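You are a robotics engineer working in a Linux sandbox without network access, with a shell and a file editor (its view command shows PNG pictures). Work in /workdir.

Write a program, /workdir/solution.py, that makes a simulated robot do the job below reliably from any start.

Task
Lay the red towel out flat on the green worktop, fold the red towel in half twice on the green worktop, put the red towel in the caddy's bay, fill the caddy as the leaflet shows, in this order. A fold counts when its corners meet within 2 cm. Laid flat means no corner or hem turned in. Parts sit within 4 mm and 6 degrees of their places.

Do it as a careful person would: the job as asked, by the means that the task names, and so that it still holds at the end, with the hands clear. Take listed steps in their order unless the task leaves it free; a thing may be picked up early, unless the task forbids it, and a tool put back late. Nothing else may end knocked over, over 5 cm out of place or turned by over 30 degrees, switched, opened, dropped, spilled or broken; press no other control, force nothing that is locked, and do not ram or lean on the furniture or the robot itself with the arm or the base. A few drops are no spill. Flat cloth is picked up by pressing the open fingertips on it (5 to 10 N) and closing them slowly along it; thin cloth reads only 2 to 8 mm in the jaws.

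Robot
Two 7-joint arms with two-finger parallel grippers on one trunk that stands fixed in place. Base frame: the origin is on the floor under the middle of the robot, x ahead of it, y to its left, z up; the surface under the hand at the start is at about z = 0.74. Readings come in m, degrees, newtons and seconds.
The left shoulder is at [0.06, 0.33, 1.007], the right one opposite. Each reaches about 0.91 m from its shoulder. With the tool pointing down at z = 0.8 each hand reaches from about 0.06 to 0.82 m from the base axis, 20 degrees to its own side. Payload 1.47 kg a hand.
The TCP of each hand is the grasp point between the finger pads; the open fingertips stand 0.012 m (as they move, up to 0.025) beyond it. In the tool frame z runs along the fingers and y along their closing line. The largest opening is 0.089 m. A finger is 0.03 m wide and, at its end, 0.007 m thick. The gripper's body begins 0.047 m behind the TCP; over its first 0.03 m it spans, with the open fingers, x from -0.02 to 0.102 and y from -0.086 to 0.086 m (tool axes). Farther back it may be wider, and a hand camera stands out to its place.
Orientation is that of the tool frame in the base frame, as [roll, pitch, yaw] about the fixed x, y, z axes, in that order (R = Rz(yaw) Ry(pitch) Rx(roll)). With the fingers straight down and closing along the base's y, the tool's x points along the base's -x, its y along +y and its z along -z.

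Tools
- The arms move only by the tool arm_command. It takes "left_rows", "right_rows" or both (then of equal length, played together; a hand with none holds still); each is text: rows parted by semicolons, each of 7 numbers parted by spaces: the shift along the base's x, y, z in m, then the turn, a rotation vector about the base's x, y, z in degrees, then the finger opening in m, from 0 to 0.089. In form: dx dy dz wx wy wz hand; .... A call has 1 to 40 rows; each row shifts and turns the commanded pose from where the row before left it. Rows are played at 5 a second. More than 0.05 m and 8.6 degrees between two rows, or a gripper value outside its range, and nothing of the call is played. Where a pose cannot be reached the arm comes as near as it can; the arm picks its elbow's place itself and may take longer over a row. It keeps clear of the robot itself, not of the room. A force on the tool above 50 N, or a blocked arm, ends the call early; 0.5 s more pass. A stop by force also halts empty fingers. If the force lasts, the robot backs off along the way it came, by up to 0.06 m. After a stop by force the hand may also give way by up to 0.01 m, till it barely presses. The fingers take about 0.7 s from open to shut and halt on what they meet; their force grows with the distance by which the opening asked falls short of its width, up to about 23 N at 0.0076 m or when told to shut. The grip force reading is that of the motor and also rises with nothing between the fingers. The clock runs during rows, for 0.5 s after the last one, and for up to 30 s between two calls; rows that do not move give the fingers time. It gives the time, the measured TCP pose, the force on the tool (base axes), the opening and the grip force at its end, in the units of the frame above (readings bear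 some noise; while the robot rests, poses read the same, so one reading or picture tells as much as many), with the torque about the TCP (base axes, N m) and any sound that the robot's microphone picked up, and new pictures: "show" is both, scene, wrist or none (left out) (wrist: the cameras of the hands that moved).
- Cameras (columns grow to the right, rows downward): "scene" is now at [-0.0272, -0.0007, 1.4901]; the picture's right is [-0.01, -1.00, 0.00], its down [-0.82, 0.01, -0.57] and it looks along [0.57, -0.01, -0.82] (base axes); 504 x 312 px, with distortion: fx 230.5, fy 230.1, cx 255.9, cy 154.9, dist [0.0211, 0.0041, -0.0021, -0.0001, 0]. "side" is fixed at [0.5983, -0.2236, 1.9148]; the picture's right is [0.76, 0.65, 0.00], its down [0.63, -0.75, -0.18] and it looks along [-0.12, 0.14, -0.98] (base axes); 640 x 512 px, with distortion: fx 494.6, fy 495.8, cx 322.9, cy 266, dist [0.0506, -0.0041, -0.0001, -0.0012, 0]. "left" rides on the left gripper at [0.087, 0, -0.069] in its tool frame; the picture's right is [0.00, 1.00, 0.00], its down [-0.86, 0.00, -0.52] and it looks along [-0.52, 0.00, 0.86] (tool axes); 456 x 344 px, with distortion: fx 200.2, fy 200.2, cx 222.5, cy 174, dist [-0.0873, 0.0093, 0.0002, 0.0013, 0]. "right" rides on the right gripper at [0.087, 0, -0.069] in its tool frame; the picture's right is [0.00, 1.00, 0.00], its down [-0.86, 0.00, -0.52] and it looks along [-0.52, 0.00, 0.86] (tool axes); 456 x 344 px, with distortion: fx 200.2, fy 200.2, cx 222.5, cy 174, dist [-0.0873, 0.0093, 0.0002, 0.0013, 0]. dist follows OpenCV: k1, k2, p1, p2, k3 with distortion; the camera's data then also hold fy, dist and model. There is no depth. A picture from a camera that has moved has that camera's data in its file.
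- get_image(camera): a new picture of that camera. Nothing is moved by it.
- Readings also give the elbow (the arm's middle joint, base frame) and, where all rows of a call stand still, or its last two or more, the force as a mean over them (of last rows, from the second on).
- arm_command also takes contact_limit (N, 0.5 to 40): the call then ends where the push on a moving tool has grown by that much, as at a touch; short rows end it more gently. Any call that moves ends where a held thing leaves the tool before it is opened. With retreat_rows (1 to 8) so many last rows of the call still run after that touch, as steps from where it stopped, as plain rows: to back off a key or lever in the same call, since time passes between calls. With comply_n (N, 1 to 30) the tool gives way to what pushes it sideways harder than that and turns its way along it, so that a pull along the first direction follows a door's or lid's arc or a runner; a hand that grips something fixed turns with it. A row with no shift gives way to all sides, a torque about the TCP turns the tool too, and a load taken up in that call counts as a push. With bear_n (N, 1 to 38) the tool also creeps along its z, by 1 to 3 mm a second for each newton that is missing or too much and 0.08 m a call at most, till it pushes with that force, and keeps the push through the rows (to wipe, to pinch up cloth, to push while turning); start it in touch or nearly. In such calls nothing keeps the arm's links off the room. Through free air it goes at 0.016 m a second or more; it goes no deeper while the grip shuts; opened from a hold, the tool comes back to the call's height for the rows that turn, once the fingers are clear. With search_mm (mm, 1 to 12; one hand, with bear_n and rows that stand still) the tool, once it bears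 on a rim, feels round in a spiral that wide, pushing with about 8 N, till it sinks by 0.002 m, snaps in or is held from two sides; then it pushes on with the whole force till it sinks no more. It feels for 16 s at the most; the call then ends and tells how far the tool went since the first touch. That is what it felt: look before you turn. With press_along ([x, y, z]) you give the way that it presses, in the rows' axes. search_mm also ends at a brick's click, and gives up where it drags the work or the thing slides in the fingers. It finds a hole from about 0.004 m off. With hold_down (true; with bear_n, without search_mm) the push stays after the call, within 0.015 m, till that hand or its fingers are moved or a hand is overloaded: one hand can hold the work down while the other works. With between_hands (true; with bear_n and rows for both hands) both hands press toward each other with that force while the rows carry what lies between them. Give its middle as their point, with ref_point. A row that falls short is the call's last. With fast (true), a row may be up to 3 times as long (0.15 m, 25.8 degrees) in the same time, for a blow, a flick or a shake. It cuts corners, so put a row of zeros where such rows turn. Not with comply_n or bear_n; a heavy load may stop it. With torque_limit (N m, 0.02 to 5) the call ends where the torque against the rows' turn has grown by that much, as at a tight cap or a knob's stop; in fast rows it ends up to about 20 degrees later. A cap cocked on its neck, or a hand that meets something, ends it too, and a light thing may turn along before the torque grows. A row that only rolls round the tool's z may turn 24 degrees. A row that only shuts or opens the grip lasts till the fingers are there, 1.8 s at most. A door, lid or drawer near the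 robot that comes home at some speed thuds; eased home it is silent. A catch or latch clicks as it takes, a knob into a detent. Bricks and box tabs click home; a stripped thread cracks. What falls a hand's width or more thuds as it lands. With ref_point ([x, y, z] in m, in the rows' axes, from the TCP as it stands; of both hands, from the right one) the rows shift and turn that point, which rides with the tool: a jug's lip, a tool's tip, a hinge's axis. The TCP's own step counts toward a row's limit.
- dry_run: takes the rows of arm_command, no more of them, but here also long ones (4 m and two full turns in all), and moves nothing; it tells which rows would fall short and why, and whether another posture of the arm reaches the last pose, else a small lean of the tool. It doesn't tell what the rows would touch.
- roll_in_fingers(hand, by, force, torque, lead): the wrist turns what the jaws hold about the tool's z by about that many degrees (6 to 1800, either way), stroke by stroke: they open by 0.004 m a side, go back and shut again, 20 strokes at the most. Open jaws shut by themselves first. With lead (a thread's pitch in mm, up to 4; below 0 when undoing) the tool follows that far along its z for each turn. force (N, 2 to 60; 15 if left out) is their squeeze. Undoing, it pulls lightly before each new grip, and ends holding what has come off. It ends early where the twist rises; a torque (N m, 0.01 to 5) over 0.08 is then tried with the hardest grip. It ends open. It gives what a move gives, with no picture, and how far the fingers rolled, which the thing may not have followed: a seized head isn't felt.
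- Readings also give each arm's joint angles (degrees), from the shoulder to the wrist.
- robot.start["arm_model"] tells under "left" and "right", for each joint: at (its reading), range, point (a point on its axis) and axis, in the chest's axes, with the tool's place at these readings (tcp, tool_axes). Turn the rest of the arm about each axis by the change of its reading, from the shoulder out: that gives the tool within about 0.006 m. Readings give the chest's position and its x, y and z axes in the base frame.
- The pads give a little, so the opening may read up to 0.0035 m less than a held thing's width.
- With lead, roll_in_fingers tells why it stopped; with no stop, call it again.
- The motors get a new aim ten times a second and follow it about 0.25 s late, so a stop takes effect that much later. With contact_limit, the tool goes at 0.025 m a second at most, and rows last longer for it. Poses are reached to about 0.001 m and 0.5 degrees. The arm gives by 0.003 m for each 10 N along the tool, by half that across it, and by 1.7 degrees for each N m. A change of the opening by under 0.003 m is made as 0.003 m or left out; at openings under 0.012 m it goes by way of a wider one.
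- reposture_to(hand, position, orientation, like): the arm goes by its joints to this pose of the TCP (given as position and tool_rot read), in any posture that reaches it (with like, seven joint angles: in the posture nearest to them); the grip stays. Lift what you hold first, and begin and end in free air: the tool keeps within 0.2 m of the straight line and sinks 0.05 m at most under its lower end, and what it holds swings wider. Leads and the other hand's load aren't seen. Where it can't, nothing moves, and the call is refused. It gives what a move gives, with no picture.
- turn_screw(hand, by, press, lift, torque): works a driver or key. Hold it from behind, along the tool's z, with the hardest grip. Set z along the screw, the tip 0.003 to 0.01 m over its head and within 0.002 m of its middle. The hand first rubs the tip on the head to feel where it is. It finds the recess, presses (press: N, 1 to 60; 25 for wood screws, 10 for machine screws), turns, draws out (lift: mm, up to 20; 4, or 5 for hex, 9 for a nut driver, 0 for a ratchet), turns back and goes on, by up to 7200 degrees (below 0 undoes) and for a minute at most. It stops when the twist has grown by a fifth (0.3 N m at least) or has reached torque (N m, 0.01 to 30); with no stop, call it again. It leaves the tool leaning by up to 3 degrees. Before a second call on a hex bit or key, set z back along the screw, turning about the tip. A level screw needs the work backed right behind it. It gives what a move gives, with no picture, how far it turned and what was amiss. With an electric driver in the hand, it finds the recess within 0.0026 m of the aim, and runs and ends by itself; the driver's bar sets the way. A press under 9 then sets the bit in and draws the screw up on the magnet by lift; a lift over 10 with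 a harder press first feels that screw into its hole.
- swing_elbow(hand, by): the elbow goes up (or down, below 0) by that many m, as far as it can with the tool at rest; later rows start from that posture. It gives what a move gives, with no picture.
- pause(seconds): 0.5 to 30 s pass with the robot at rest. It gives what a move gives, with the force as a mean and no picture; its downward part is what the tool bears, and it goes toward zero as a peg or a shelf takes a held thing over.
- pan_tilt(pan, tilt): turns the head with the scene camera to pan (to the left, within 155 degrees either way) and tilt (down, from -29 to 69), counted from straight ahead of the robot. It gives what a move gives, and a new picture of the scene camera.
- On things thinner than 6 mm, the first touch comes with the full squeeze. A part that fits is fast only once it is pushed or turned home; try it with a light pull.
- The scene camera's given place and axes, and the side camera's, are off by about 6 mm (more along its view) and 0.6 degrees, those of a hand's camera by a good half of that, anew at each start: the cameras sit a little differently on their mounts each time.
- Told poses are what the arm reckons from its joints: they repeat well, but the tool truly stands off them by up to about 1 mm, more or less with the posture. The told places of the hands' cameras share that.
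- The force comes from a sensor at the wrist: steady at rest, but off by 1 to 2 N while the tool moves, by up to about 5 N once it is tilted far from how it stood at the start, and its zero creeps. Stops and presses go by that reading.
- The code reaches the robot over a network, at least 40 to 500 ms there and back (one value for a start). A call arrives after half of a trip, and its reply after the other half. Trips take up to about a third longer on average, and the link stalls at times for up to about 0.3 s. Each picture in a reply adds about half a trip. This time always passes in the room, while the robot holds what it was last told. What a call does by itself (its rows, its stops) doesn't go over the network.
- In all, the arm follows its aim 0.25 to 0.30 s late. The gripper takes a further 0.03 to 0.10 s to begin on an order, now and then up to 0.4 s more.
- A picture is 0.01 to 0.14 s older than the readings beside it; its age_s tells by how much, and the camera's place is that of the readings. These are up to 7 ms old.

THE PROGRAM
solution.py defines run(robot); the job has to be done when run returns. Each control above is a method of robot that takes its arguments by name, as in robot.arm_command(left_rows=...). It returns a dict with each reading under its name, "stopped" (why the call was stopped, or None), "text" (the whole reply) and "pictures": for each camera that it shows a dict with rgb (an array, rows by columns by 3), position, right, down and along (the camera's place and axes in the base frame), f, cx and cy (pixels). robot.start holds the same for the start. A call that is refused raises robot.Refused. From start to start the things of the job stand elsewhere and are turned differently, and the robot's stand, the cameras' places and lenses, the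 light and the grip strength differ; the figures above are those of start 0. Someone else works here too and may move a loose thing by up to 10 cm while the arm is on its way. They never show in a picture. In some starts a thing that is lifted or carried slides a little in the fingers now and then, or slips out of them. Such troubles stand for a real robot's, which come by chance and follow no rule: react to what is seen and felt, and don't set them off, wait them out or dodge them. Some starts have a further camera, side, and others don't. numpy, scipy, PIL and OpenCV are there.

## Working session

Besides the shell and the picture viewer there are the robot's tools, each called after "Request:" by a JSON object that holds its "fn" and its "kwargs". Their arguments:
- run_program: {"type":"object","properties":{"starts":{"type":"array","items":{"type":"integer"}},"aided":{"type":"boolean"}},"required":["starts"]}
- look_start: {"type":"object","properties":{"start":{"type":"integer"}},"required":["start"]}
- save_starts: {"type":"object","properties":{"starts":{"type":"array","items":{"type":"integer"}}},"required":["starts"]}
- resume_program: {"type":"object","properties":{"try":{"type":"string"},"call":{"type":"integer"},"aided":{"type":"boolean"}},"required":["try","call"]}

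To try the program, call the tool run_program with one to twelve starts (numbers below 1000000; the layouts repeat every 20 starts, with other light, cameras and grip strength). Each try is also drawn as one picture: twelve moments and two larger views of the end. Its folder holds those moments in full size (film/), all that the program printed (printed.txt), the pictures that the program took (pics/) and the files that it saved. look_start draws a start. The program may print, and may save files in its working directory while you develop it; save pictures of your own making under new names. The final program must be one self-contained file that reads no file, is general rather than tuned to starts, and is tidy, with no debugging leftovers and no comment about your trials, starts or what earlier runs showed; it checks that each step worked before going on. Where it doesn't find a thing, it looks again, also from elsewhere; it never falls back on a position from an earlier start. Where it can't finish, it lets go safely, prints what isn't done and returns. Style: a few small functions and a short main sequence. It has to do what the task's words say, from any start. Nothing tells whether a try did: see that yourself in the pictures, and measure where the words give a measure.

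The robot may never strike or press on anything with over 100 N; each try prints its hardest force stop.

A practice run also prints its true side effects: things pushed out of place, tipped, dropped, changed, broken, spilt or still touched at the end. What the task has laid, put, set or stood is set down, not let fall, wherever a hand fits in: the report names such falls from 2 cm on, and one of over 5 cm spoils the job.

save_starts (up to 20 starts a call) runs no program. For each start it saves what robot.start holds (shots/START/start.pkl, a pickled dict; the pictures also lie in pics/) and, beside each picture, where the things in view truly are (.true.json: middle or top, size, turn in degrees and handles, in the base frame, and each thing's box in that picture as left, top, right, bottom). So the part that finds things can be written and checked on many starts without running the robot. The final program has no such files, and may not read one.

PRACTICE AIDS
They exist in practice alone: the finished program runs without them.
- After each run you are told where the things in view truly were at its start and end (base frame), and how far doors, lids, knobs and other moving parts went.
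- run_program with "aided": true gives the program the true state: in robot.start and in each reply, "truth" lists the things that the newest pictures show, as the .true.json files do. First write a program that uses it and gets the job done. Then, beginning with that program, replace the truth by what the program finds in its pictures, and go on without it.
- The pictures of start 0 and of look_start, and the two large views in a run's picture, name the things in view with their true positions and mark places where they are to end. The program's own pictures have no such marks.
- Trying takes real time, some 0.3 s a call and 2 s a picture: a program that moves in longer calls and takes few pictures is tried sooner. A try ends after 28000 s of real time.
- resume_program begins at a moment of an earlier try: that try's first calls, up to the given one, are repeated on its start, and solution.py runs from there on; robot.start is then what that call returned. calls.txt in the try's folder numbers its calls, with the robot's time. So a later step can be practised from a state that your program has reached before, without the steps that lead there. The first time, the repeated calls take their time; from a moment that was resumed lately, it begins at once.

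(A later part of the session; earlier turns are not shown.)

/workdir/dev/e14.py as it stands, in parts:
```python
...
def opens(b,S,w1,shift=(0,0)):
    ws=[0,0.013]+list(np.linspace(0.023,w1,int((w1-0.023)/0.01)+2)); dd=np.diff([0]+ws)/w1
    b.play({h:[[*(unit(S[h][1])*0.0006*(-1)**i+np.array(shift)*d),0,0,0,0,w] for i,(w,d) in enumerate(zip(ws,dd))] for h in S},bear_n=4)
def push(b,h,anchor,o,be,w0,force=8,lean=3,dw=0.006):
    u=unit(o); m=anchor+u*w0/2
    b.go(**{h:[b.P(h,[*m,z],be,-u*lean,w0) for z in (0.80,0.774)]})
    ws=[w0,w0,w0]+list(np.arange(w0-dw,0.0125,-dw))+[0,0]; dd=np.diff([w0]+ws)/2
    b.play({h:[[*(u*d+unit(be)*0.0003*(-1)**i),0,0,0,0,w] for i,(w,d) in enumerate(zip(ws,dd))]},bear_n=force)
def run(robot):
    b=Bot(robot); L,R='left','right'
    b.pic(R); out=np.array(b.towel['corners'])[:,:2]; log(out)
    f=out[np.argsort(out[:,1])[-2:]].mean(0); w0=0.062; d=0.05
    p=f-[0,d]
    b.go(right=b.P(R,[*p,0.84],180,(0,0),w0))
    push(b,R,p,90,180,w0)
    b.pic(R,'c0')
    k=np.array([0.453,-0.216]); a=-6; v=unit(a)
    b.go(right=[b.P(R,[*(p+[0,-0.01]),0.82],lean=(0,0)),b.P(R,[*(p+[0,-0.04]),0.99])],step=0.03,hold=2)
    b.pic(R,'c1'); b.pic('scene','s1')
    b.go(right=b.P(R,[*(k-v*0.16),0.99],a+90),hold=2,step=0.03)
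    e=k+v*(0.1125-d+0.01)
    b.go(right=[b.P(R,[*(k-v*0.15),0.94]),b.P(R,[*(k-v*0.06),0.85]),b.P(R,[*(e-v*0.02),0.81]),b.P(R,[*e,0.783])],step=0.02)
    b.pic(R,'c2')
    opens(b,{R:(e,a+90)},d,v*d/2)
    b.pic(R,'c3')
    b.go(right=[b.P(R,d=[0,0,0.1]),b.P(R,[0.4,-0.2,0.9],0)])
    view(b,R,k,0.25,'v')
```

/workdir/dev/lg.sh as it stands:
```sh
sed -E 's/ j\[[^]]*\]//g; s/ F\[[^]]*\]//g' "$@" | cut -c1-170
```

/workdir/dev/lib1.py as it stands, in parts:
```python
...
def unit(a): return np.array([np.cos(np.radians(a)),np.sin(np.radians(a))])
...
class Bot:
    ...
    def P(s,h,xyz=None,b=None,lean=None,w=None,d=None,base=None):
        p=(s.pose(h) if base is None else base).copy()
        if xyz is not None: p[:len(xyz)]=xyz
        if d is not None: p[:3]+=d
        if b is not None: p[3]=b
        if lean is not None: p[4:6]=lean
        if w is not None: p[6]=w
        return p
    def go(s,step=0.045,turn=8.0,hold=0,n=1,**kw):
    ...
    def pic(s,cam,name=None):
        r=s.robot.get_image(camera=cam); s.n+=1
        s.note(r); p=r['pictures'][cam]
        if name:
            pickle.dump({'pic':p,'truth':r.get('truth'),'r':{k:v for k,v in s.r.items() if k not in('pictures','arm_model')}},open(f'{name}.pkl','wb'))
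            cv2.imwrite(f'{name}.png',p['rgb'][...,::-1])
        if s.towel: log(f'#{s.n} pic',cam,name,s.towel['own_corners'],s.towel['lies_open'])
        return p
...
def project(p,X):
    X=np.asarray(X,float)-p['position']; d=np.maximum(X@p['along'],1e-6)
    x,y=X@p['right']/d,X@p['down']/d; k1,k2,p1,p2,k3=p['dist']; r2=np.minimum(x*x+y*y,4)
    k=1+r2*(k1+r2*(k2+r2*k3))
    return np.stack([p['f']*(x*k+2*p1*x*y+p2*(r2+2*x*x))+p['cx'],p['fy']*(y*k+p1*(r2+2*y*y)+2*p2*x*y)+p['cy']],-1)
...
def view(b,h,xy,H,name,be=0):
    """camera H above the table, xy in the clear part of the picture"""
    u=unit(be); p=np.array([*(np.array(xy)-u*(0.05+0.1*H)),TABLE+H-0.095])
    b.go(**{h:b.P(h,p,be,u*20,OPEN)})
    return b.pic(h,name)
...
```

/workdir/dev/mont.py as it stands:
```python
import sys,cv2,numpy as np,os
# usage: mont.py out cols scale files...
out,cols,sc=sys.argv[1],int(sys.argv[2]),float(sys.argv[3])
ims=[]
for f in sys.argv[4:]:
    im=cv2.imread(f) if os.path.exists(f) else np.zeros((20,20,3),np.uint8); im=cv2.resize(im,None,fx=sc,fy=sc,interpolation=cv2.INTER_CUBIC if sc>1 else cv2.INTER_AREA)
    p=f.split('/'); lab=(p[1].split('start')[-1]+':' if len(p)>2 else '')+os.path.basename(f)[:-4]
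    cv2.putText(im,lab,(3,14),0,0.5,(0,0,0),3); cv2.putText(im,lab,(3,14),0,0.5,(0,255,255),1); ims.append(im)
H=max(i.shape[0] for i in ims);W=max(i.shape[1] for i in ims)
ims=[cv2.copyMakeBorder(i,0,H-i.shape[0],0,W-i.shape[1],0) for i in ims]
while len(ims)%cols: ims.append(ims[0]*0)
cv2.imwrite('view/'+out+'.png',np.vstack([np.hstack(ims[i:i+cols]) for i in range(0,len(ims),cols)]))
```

View /workdir/view/a.png

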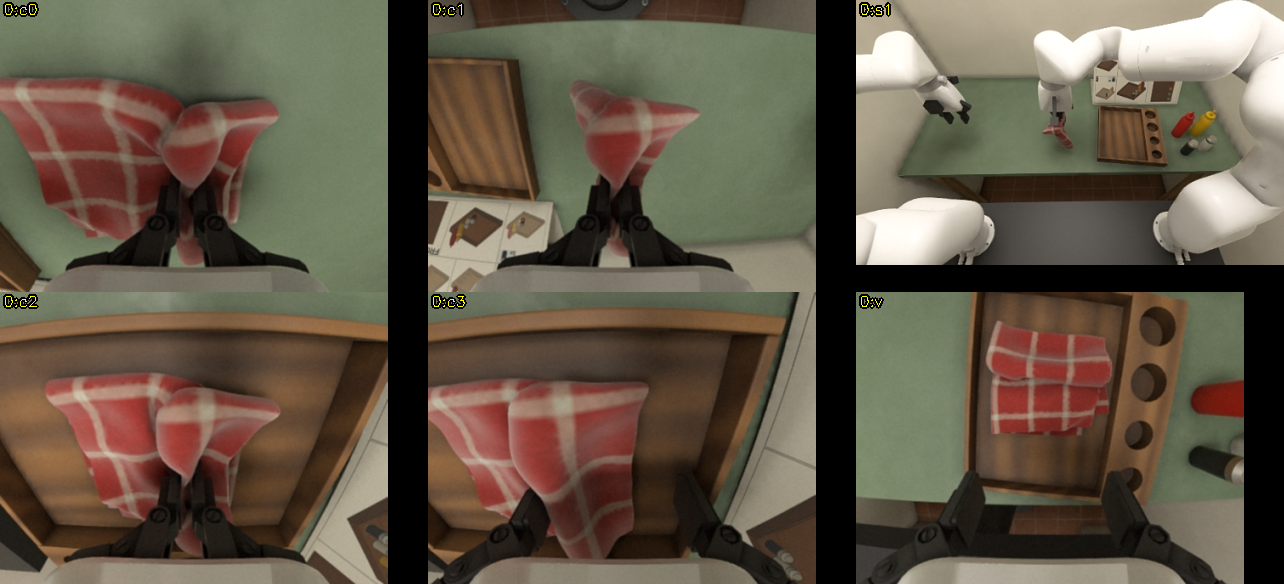

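```bash
cd /workdir
python3 - <<'E'
s=open('/workdir/dev/e14.py').read()
s=s[:s.index('def run')]+'''def run(robot):
    b=Bot(robot); L,R='left','right'
    b.pic(R); w0=0.088
    p=np.array([0.452,0.013])
    b.go(right=b.P(R,[*p,0.84],-90,(0,0),w0))
    push(b,R,p,180,-90,w0,10,0)
    b.pic(R,'c0')
    k=np.array([0.453,-0.216]); a=-6; v=unit(a); n=unit(a+90)
    b.go(right=[b.P(R,[*(p+[0,0.01]),0.82],lean=(0,-15)),b.P(R,[*(p+[0,0.08]),1.0],lean=(0,-50))],step=0.03,hold=2)
    b.pic(R,'c1'); b.pic('scene','s1')
    k=k+n*0.05
    b.go(right=b.P(R,[*(k-v*0.15),1.02],a,v*50),hold=2,step=0.03)
    b.pic('side','s2')
    e=k+v*(0.1125-0.016)
    b.go(right=[b.P(R,[*(k-v*0.15),0.96],lean=v*50),b.P(R,[*(k-v*0.02),0.85],lean=v*35),b.P(R,[*(e-v*0.02),0.80],lean=v*20),b.P(R,[*e,0.783],lean=v*20)],step=0.02)
    b.pic(R,'c2')
    opens(b,{R:(e,a)},w0,-n*w0/2)
    b.pic(R,'c3')
    b.go(right=[b.P(R,d=[-0.02,0,0.1]),b.P(R,[0.4,-0.2,0.9],0)])
    view(b,R,k-n*0.05,0.25,'v')
'''
open('/workdir/dev/e16.py','w').write(s)
E
cat dev/lib1.py dev/e16.py > solution.py
```

```text
(no output)
```

Request:
{"fn": "resume_program", "kwargs": {"try": "014_start0", "call": 54, "aided": true}}

```text
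start 0: the program ran to its end; ended at 174 s after 17 calls; force stops 0; side effects: none; picture: runs/018_start0/film.png
truly, at the start (base frame, m): red towel middle [0.486, 0.391, 0.755], its own corners [[0.424, 0.437, 0.741], [0.395, 0.29, 0.742], [0.565, 0.272, 0.741], [0.647, 0.469, 0.741]], 37% lying open; green worktop top [0.56, 0.0, 0.74], turned 90.0 degrees; caddy's bay top [0.453, -0.216, 0.746], turned -96.0 degrees; barbecue caddy middle [0.45, -0.25, 0.757], turned -96.0 degrees; ketchup bottle middle [0.454, -0.467, 0.818], turned -83.0 degrees; mustard bottle middle [0.458, -0.546, 0.818], turned -80.0 degrees; salt pot middle [0.379, -0.552, 0.781], turned 153.0 degrees; pepper pot middle [0.361, -0.473, 0.781], turned -17.0 degrees; leaflet middle [0.729, -0.312, 0.873], turned -90.0 degrees
truly, at the end (base frame, m): red towel middle [0.483, -0.198, 0.754], its own corners [[0.593, -0.164, 0.758], [0.592, -0.152, 0.756], [0.585, -0.137, 0.756], [0.59, -0.155, 0.755]], 24% lying open; green worktop top [0.56, 0.0, 0.74], turned 90.0 degrees; caddy's bay top [0.453, -0.216, 0.746], turned -96.0 degrees; barbecue caddy middle [0.45, -0.25, 0.757], turned -96.0 degrees; ketchup bottle middle [0.454, -0.467, 0.818], turned -83.0 degrees; mustard bottle middle [0.458, -0.546, 0.818], turned -80.0 degrees; salt pot middle [0.379, -0.552, 0.781], turned 153.0 degrees; pepper pot middle [0.361, -0.473, 0.781], turned -17.0 degrees; leaflet middle [0.729, -0.312, 0.873], turned -90.0 degrees
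```

```bash
cd /workdir; d=$(ls -d runs/*_start0 | tail -1); sh dev/lg.sh $d/log.txt | tail -n +3; python3 dev/mont.py a 4 0.75 $d/{c0,c1,s1,s2,c2,c3,v}.png
```

```text
#3 t=147.2 (1.5/2s) r3 R [0.407 0.013 0.774] [-90   0   0] w0.0889 
#4 t=151.4 (4.2/27s) r17 R [0.452 0.015 0.77 ] [-90   0   0] w0.0079 
#5 pic right c0 [[0.466, -0.009, 0.741], [0.484, -0.006, 0.747], [0.499, 0.002, 0.746], [0.481, -0.004, 0.743]] 0.2
#6 t=154.6 (3.2/20s) r11 R [0.45  0.075 0.951] [-90   0 -42] w0.0077  right hand out of reach, approached as far as the arm can: row 8 (row 8: the arm is stretched; short
#7 pic right c1 [[0.458, 0.025, 0.943], [0.471, 0.025, 0.929], [0.479, 0.022, 0.913], [0.469, 0.026, 0.927]] 0.11
#8 pic scene s1 [[0.458, 0.025, 0.942], [0.471, 0.025, 0.929], [0.479, 0.022, 0.913], [0.469, 0.026, 0.927]] 0.1
#9 t=160.9 (6.3/32s) r21 R [ 0.31  -0.151  1.02 ] [-6 50 -5] w0.0077 
#10 pic side s2 [[0.366, -0.151, 1.015], [0.362, -0.135, 1.004], [0.369, -0.127, 0.989], [0.363, -0.137, 1.002]] 0.1
#11 t=166.3 (5.4/36s) r20 R [ 0.555 -0.176  0.784] [-6 20 -2] w0.0077 
#12 pic right c2 [[0.593, -0.167, 0.763], [0.589, -0.149, 0.758], [0.583, -0.134, 0.759], [0.589, -0.152, 0.758]] 0.19
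#13 t=169.7 (3.4/14s) r10 R [ 0.551 -0.219  0.783] [-6 20 -2] w0.0876 
#14 pic right c3 [[0.593, -0.164, 0.758], [0.592, -0.152, 0.756], [0.585, -0.137, 0.756], [0.59, -0.155, 0.755]] 0.25
#15 t=172.5 (2.8/7s) r6 R [ 0.4   -0.201  0.9  ] [ 0 20 -2] w0.0876 
#16 t=173.5 (1.0/1s) r1 R [ 0.378 -0.215  0.894] [ 0 20  0] w0.0876 
#17 pic right v [[0.593, -0.164, 0.758], [0.592, -0.152, 0.756], [0.585, -0.137, 0.756], [0.59, -0.155, 0.755]] 0.24
```

View /workdir/view/a.png

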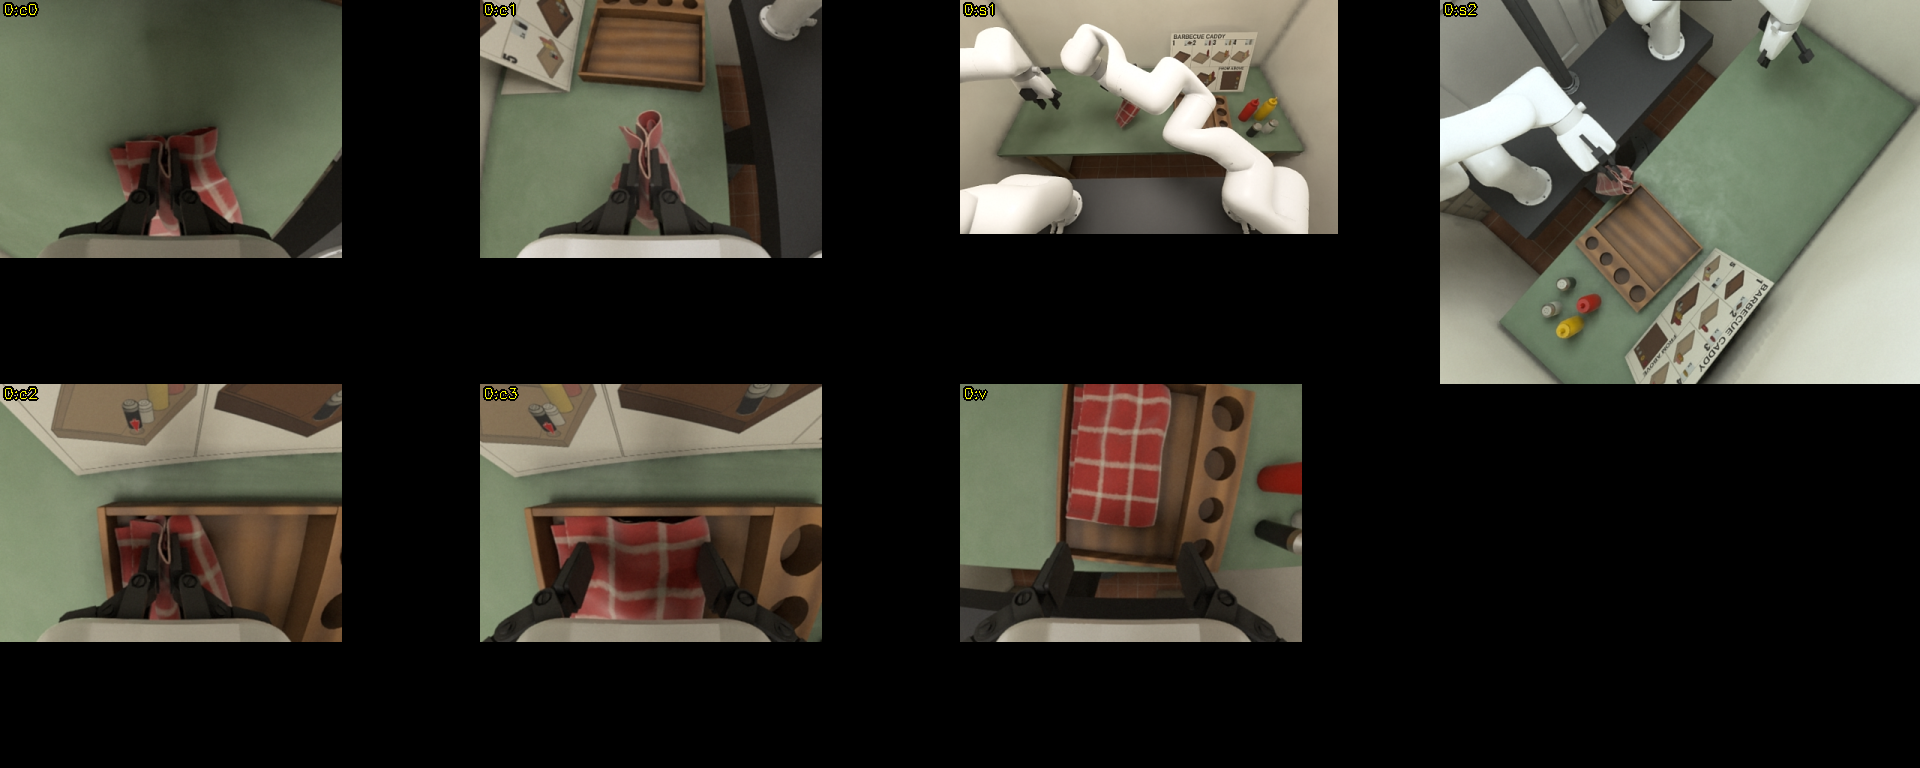

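```bash
cd /workdir
cat > dev/v2.py <<'E'
import sys; sys.path.insert(0,'dev')
from lib1 import *
ims=[]
for f,h in [('runs/005_start0/t0.pkl','left'),('runs/005_start4/t0.pkl','left'),('runs/005_start7/t1.pkl','left')]:
    d=pickle.load(open(f,'rb')); p=d['pic']; r=d['r']
    R=Rot.from_euler('xyz',r[h+'_tool_rot'],degrees=True); t=np.array(r[h+'_position'])
    print(r[h+'_grip_width'],R.inv().apply(p['position']-t),R.inv().apply([p['right'],p['down'],p['along']]).round(4).tolist(),p['f'],p['cx'],p['cy'],list(p.keys()))
    P=np.array([[x,s*y,z] for s in(1,-1) for x in(.015,-.015) for y in(.0445,.0515) for z in(.012,-.012)])
    uv=project(p,R.apply(P)+t)
    im=cv2.resize(p['rgb'][190:344,40:420,::-1],None,fx=4,fy=4,interpolation=cv2.INTER_CUBIC)
    im=(255*(im/255.)**0.6).astype(np.uint8)
    for u in uv: cv2.circle(im,(int((u[0]-40+.5)*4),int((u[1]-190+.5)*4)),2,(0,255,255),-1)
    ims.append(im[:420])
cv2.imwrite('view/a.png',np.vstack(ims))
m=pickle.load(open('shots/0/start.pkl','rb'))['arm_model']['right']
print(m if not isinstance(m,dict) else {k:(v if k!='joints' else [j['range'] for j in v]) for k,v in m.items()})
E
python3 dev/v2.py
```

```text
0.0889 [ 0.087 -0.    -0.07 ] [[-0.0022, 1.0, 0.0023], [-0.8565, -0.0007, -0.5163], [-0.5163, -0.0031, 0.8565]] 200.2 222.5 174.0 ['position', 'right', 'down', 'along', 'f', 'cx', 'cy', 'fy', 'dist', 'model', 'age_s', 'rgb']
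0.0888 [ 0.087  0.    -0.07 ] [[-0.0032, 1.0, 0.0049], [-0.8552, -0.0001, -0.5184], [-0.5184, -0.0059, 0.8552]] 200.2 222.5 174.0 ['position', 'right', 'down', 'along', 'f', 'cx', 'cy', 'fy', 'dist', 'model', 'age_s', 'rgb']
0.0889 [ 0.086  0.    -0.07 ] [[-0.0008, 1.0, 0.0009], [-0.8553, -0.0003, -0.5182], [-0.5182, -0.0011, 0.8553]] 200.2 222.5 174.0 ['position', 'right', 'down', 'along', 'f', 'cx', 'cy', 'fy', 'dist', 'model', 'age_s', 'rgb']
{'at': [69.88, -36.31, -56.16, 127.14, -30.32, 77.09, -152.96], 'range': [[-175.0, 175.0], [-116.0, 118.0], [-175.0, 175.0], [-3.0, 181.0], [-175.0, 175.0], [-95.0, 178.0], [-175.0, 175.0]], 'point': [[0.06, -0.33, 0.0], [0.06, -0.33, 0.0], [0.0003, -0.4929, 0.2361], [0.0494, -0.4858, 0.2534], [0.3777, -0.3618, 0.242], [0.3777, -0.3618, 0.242], [0.4454, -0.3272, 0.145]], 'axis': [[0.0, 0.0, 1.0], [-0.939, 0.3439, 0.0], [-0.2036, -0.556, 0.8059], [-0.2927, 0.8201, 0.4918], [0.8677, 0.4438, -0.2237], [-0.4554, 0.8903, -0.0002], [-0.0002, -0.0003, -1.0]], 'slides': [False, False, False, False, False, False, False], 'tcp': [0.4453, -0.3272, -0.0048], 'tool_axes': [[-1.0, -0.0009, 0.0002], [-0.0009, 1.0, -0.0003], [-0.0002, -0.0003, -1.0]]}
```

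View /workdir/view/a.png

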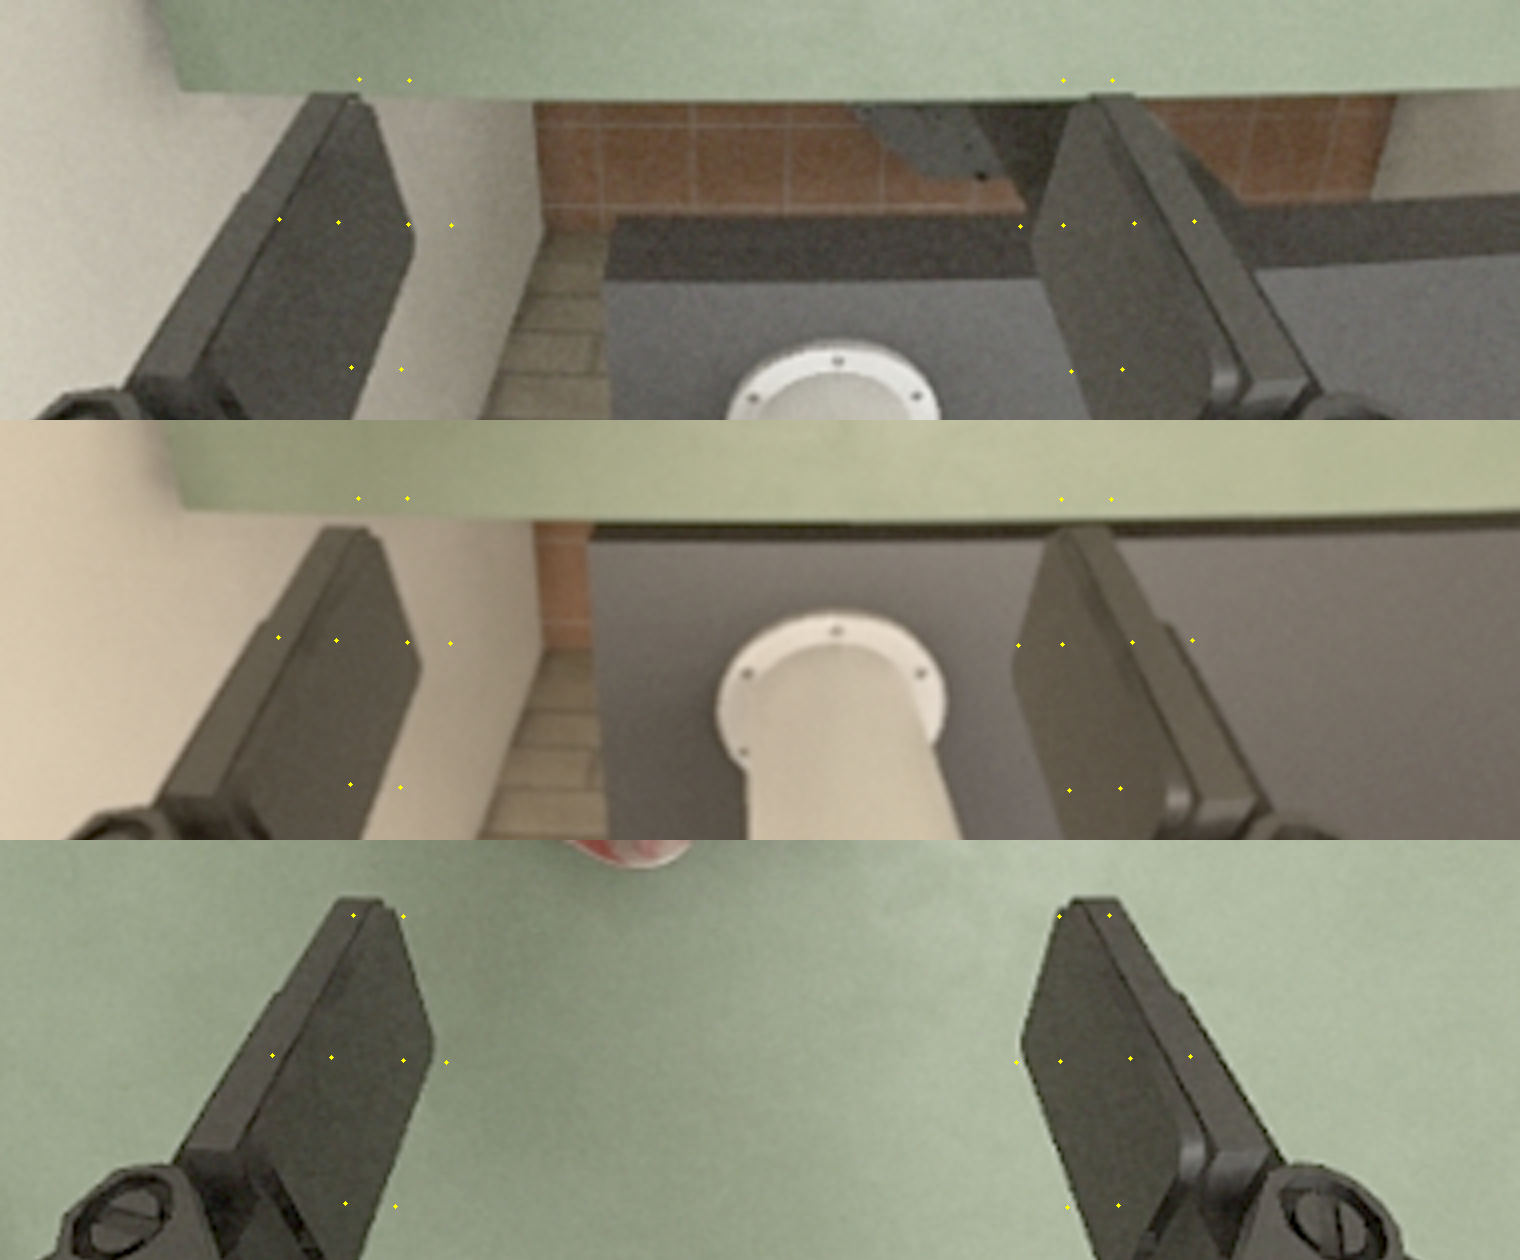

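```bash
cd /workdir && ls && ls dev && cat dev/lib1.py
```

```text
dev
pics
runs
shots
solution.py
start0
view
crop.py
e1.py
e10.py
e11.py
e12.py
e13.py
e14.py
e15.py
e16.py
e2.py
e3.py
e4.py
e5.py
e6.py
e7.py
e8.py
e9.py
lay.py
lg.sh
lib0.py
lib1.py
mont.py
v1.py
v2.py
zoom.py
import numpy as np, cv2, time, pickle, json
from scipy.spatial.transform import Rotation as Rot
np.set_printoptions(precision=3, suppress=True, linewidth=200)
OPEN=0.089
HANDS=('left','right')
SHOULDER={'left':np.array([0.06,0.33,1.007]),'right':np.array([0.06,-0.33,1.007])}
def log(*a):
    with open('log.txt','a') as f: print(*a,file=f)
def unit(a): return np.array([np.cos(np.radians(a)),np.sin(np.radians(a))])
def bearing(v): return np.degrees(np.arctan2(v[1],v[0]))
def wrap(a,m=360.): return (a+m/2)%m-m/2
def attitude(p):
    return Rot.from_rotvec([p[5],-p[4],0],degrees=True)*Rot.from_euler('xz',[180,p[3]],degrees=True)
class Bot:
    def __init__(s,robot):
        s.robot=robot; s.r=robot.start; s.n=0; s.towel=None
        s.grip={h:(0.0 if s.r[h+'_finger_force']>8 else min(OPEN,s.r[h+'_grip_width'])) for h in HANDS}
        s.note(s.r)
    def note(s,r):
        for t in r.get('truth') or []:
            if t['name']=='red towel': s.towel=t
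            s.__dict__.setdefault('things',{})[t['name']]=t
    def pose(s,h):
        R=Rot.from_euler('xyz',s.r[h+'_tool_rot'],degrees=True); z=R.apply([0,0,1])
        lean=z[:2]/max(1e-9,np.hypot(*z[:2]))*np.degrees(np.arccos(np.clip(-z[2],-1,1)))
        b=bearing((Rot.from_rotvec([-lean[1],lean[0],0],degrees=True)*R).apply([1,0,0]))
        p=np.array(s.r[h+'_position'])
        guess=bearing(p-SHOULDER[h])+s.r[h+'_joint angles'][6]*(1 if h=='left' else -1)
        return np.array([*p,guess+wrap(b-guess),*lean,s.grip[h]])
    def P(s,h,xyz=None,b=None,lean=None,w=None,d=None,base=None):
        p=(s.pose(h) if base is None else base).copy()
        if xyz is not None: p[:len(xyz)]=xyz
        if d is not None: p[:3]+=d
        if b is not None: p[3]=b
        if lean is not None: p[4:6]=lean
        if w is not None: p[6]=w
        return p
    def go(s,step=0.045,turn=8.0,hold=0,n=1,**kw):
        paths={h:np.vstack([s.pose(h),kw.pop(h)]) for h in HANDS if h in kw}
        rows={h:[] for h in paths}
        for i in range(len(next(iter(paths.values())))-1):
            N=n
            for p in paths.values():
                d=p[i+1]-p[i]
                N=max(N,int(np.ceil(np.linalg.norm(d[:3])/step-1e-6)),int(np.ceil((abs(d[3])+np.hypot(*d[4:6]))/turn)))
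            for h,p in paths.items():
                q=np.linspace(p[i],p[i+1],N+1)
                rows[h]+=[[*(b[:3]-a[:3]),*(attitude(b)*attitude(a).inv()).as_rotvec(degrees=True),b[6]] for a,b in zip(q,q[1:])]
        for h in rows: rows[h]+=[[0]*6+[rows[h][-1][6]]]*hold
        return s.play(rows,**kw)
    def play(s,rows,**kw):
        N=len(next(iter(rows.values())))
        for a in range(0,N,40):
            t=time.time(); t0=s.r['time_s']
            s.r=s.robot.arm_command(**{h+'_rows':';'.join(' '.join(f'{v:.5f}' for v in r) for r in rr[a:a+40]) for h,rr in rows.items()},**kw)
            s.n+=1
            for h in rows: s.grip[h]=rows[h][a:a+40][-1][6]
            short=[l[:110] for l in s.r['text'].split('\n') if 'out of reach' in l or 'sound' in l or 'clear of' in l]
            log(f"#{s.n} t={s.r['time_s']:.1f} ({s.r['time_s']-t0:.1f}/{time.time()-t:.0f}s) r{N}",*[f"{h[0].upper()} {s.pose(h)[:3]} {s.pose(h)[3:6].round().astype(int)} F{s.r[h+'_force']} w{s.r[h+'_grip_width']} j{np.round(s.r[h+'_joint angles']).astype(int)}" for h in rows],(s.r['stopped'] or '')[:70],*short)
            if s.r['stopped']: break
        return s.r
    def pic(s,cam,name=None):
        r=s.robot.get_image(camera=cam); s.n+=1
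        s.note(r); p=r['pictures'][cam]
        if name:
            pickle.dump({'pic':p,'truth':r.get('truth'),'r':{k:v for k,v in s.r.items() if k not in('pictures','arm_model')}},open(f'{name}.pkl','wb'))
            cv2.imwrite(f'{name}.png',p['rgb'][...,::-1])
        if s.towel: log(f'#{s.n} pic',cam,name,s.towel['own_corners'],s.towel['lies_open'])
        return p
def pinch(b,spots,w0=0.05,force=7,dw=0.007,z0=0.785):
    """spots: hand -> (xy, bearing)"""
    b.go(**{h:[b.P(h,[*p,z0+0.06],be,(0,0),w0),b.P(h,[*p,z0],be,(0,0),w0)] for h,(p,be) in spots.items()})
    b.go(**{h:b.P(h,[*p,0.768]) for h,(p,be) in spots.items()},step=0.01)
    ws=list(np.arange(w0-dw,0.0125,-dw))
    b.play({h:[[0]*6+[w] for w in [w0,w0]+ws+[0,0]] for h in spots},bear_n=force)
TABLE=0.74
def project(p,X):
    X=np.asarray(X,float)-p['position']; d=np.maximum(X@p['along'],1e-6)
    x,y=X@p['right']/d,X@p['down']/d; k1,k2,p1,p2,k3=p['dist']; r2=np.minimum(x*x+y*y,4)
    k=1+r2*(k1+r2*(k2+r2*k3))
    return np.stack([p['f']*(x*k+2*p1*x*y+p2*(r2+2*x*x))+p['cx'],p['fy']*(y*k+p1*(r2+2*y*y)+2*p2*x*y)+p['cy']],-1)
def plan(p,lo,hi,z=TABLE,res=0.001,rows=None):
    X,Y=np.meshgrid(np.arange(lo[0],hi[0],res),np.arange(lo[1],hi[1],res),indexing='ij')
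    uv=project(p,np.stack([X,Y,X*0+z],-1)).astype(np.float32)
    h,w=p['rgb'].shape[:2]
    ok=(uv[...,0]>1)&(uv[...,0]<w-2)&(uv[...,1]>1)&(uv[...,1]<(rows or h)-2)
    return cv2.remap(p['rgb'],uv[...,0],uv[...,1],cv2.INTER_CUBIC),ok,np.stack([X,Y],-1)
def redness(im):
    f=cv2.GaussianBlur(im.astype(np.float32),(0,0),0.8)
    return (f[...,0]-f[...,1])/(f[...,0]+f[...,1]+10)
def inward(p,c,r=0.04):
    im,ok,XY=plan(p,c[:2]-0.06,c[:2]+0.06,c[2])
    m=(redness(im)>0.03)&ok&(np.linalg.norm(XY-c[:2],axis=-1)<r)
    v=XY[m].mean(0)-c[:2]
    return v/np.linalg.norm(v)
def reach_lean(h,xyz,L=0.635):
    v=np.array(xyz)-SHOULDER[h]; r=np.hypot(*v[:2])
    for t in range(0,61):
        s,c=np.sin(np.radians(t)),np.cos(np.radians(t))
        if np.hypot(r-0.247*s-0.076*c,v[2]+0.247*c-0.076*s)<L: break
    return v[:2]/r*t
def at(b,h,xyz,be=None,w=None,base=None):
    return b.P(h,xyz,be,reach_lean(h,xyz),w,base=base)
def view(b,h,xy,H,name,be=0):
    """camera H above the table, xy in the clear part of the picture"""
    u=unit(be); p=np.array([*(np.array(xy)-u*(0.05+0.1*H)),TABLE+H-0.095])
    b.go(**{h:b.P(h,p,be,u*20,OPEN)})
    return b.pic(h,name)
def pinch2(b,spots,w0=0.04,force=7,dw=0.007,z0=0.79):
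    """spots: hand -> (corner xy, inward unit, bearing, inset of the outer finger); the inner finger stays put"""
    mid={h:np.array(c[:2])+v*(s0+w0/2) for h,(c,v,be,s0) in spots.items()}
    b.go(**{h:[b.P(h,[*mid[h],z0+0.05],spots[h][2],(0,0),w0),b.P(h,[*mid[h],z0],spots[h][2],(0,0),w0),b.P(h,[*mid[h],0.7675],spots[h][2],(0,0),w0)] for h in spots})
    ws=[w0,w0]+list(np.arange(w0-dw,0.0125,-dw))+[0,0]; dd=-np.diff([w0]+ws)/2
    b.play({h:[[*(spots[h][1]*d),0,0,0,0,w] for w,d in zip(ws,dd)] for h in spots},bear_n=force)
def release(b,outs,w1=0.045,z=0.7675):
    """outs: hand -> outward unit"""
    b.go(**{h:b.P(h,[*b.pose(h)[:2],z]) for h in outs},step=0.01)
    ws=[0.013]+list(np.arange(0.02,w1+0.004,0.008)); dd=np.diff([0]+ws)/2
    b.play({h:[[*(outs[h]*d),0,0,0,0,w] for w,d in zip(ws,dd)]+[[0,0,0,0,0,0,ws[-1]],[0,0,.02,0,0,0,ws[-1]],[0,0,.04,0,0,0,ws[-1]]] for h in outs})
def start_no():
    import os,re
    return int(re.findall(r'start(\d+)',os.getcwd())[-1])
def settle(b,h,xyz):
    R=attitude([0,0,0,0,20,0]); az=bearing(np.array(xyz)-SHOULDER[h])*(-1 if h=='left' else 1)
    b.r=b.robot.reposture_to(hand=h,position=list(xyz),orientation=list(R.as_euler('xyz',degrees=True)),like=[az,-30,0,135,0,60,az]); b.n+=1
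    log('#',b.n,'reposture',b.r['time_s'],b.r[h+'_joint angles'])
def grab(b,h,mid,be,w0,shift=(0,0),force=7,dw=0.007):
    b.go(**{h:[b.P(h,[*mid,0.83],be,(0,0),w0),b.P(h,[*mid,0.785],be,(0,0),w0),b.P(h,[*mid,0.7675],be,(0,0),w0)]})
    ws=[w0,w0]+list(np.arange(w0-dw,0.0125,-dw))+[0,0]; dd=-np.diff([w0]+ws)/w0
    b.play({h:[[*(np.array(shift)*d),0,0,0,0,w] for w,d in zip(ws,dd)]},bear_n=force)
def ungrab(b,h,w1,shift=(0,0),force=3):
    ws=[0,0,0.013]+list(np.arange(0.02,w1+0.004,0.007)); dd=np.diff([0]+ws)/w1
    b.play({h:[[*(np.array(shift)*d),0,0,0,0,w] for w,d in zip(ws,dd)]},bear_n=force)
def grab2(b,S,force=7,dw=0.007):
    """S: hand -> (anchor xy where the inner finger stays, outward closing dir deg, beta, w0)"""
    b.go(**{h:[b.P(h,[*(a+unit(o)*w0/2),z],be,(0,0),w0) for z in (0.83,0.785,0.7675)] for h,(a,o,be,w0) in S.items()})
    n=int(np.ceil((max(s[3] for s in S.values())-0.014)/dw)); rows={}
    for h,(a,o,be,w0) in S.items():
        ws=[w0]+list(np.linspace(w0,0.014,n+1))+[0,0]; dd=np.diff([w0]+ws)/2
        rows[h]=[[*(unit(o)*d),0,0,0,0,w] for w,d in zip(ws,dd)]
    b.play(rows,bear_n=force)
def arc(p,q,H,n=8):
    t=np.linspace(0,np.pi,n+1)[1:]
    P=p+np.outer((1-np.cos(t))/2,q-p); P[:,2]+=H*np.sin(t); return P
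def ungrab2(b,O,w1=0.055,force=3):
    """O: hand -> outward dir deg"""
    ws=[0,0,0.013]+list(np.linspace(0.02,w1,6)); dd=np.diff([0]+ws)/2
    b.play({h:[[*(unit(o)*d),0,0,0,0,w] for w,d in zip(ws,dd)] for h,o in O.items()},bear_n=force)
```

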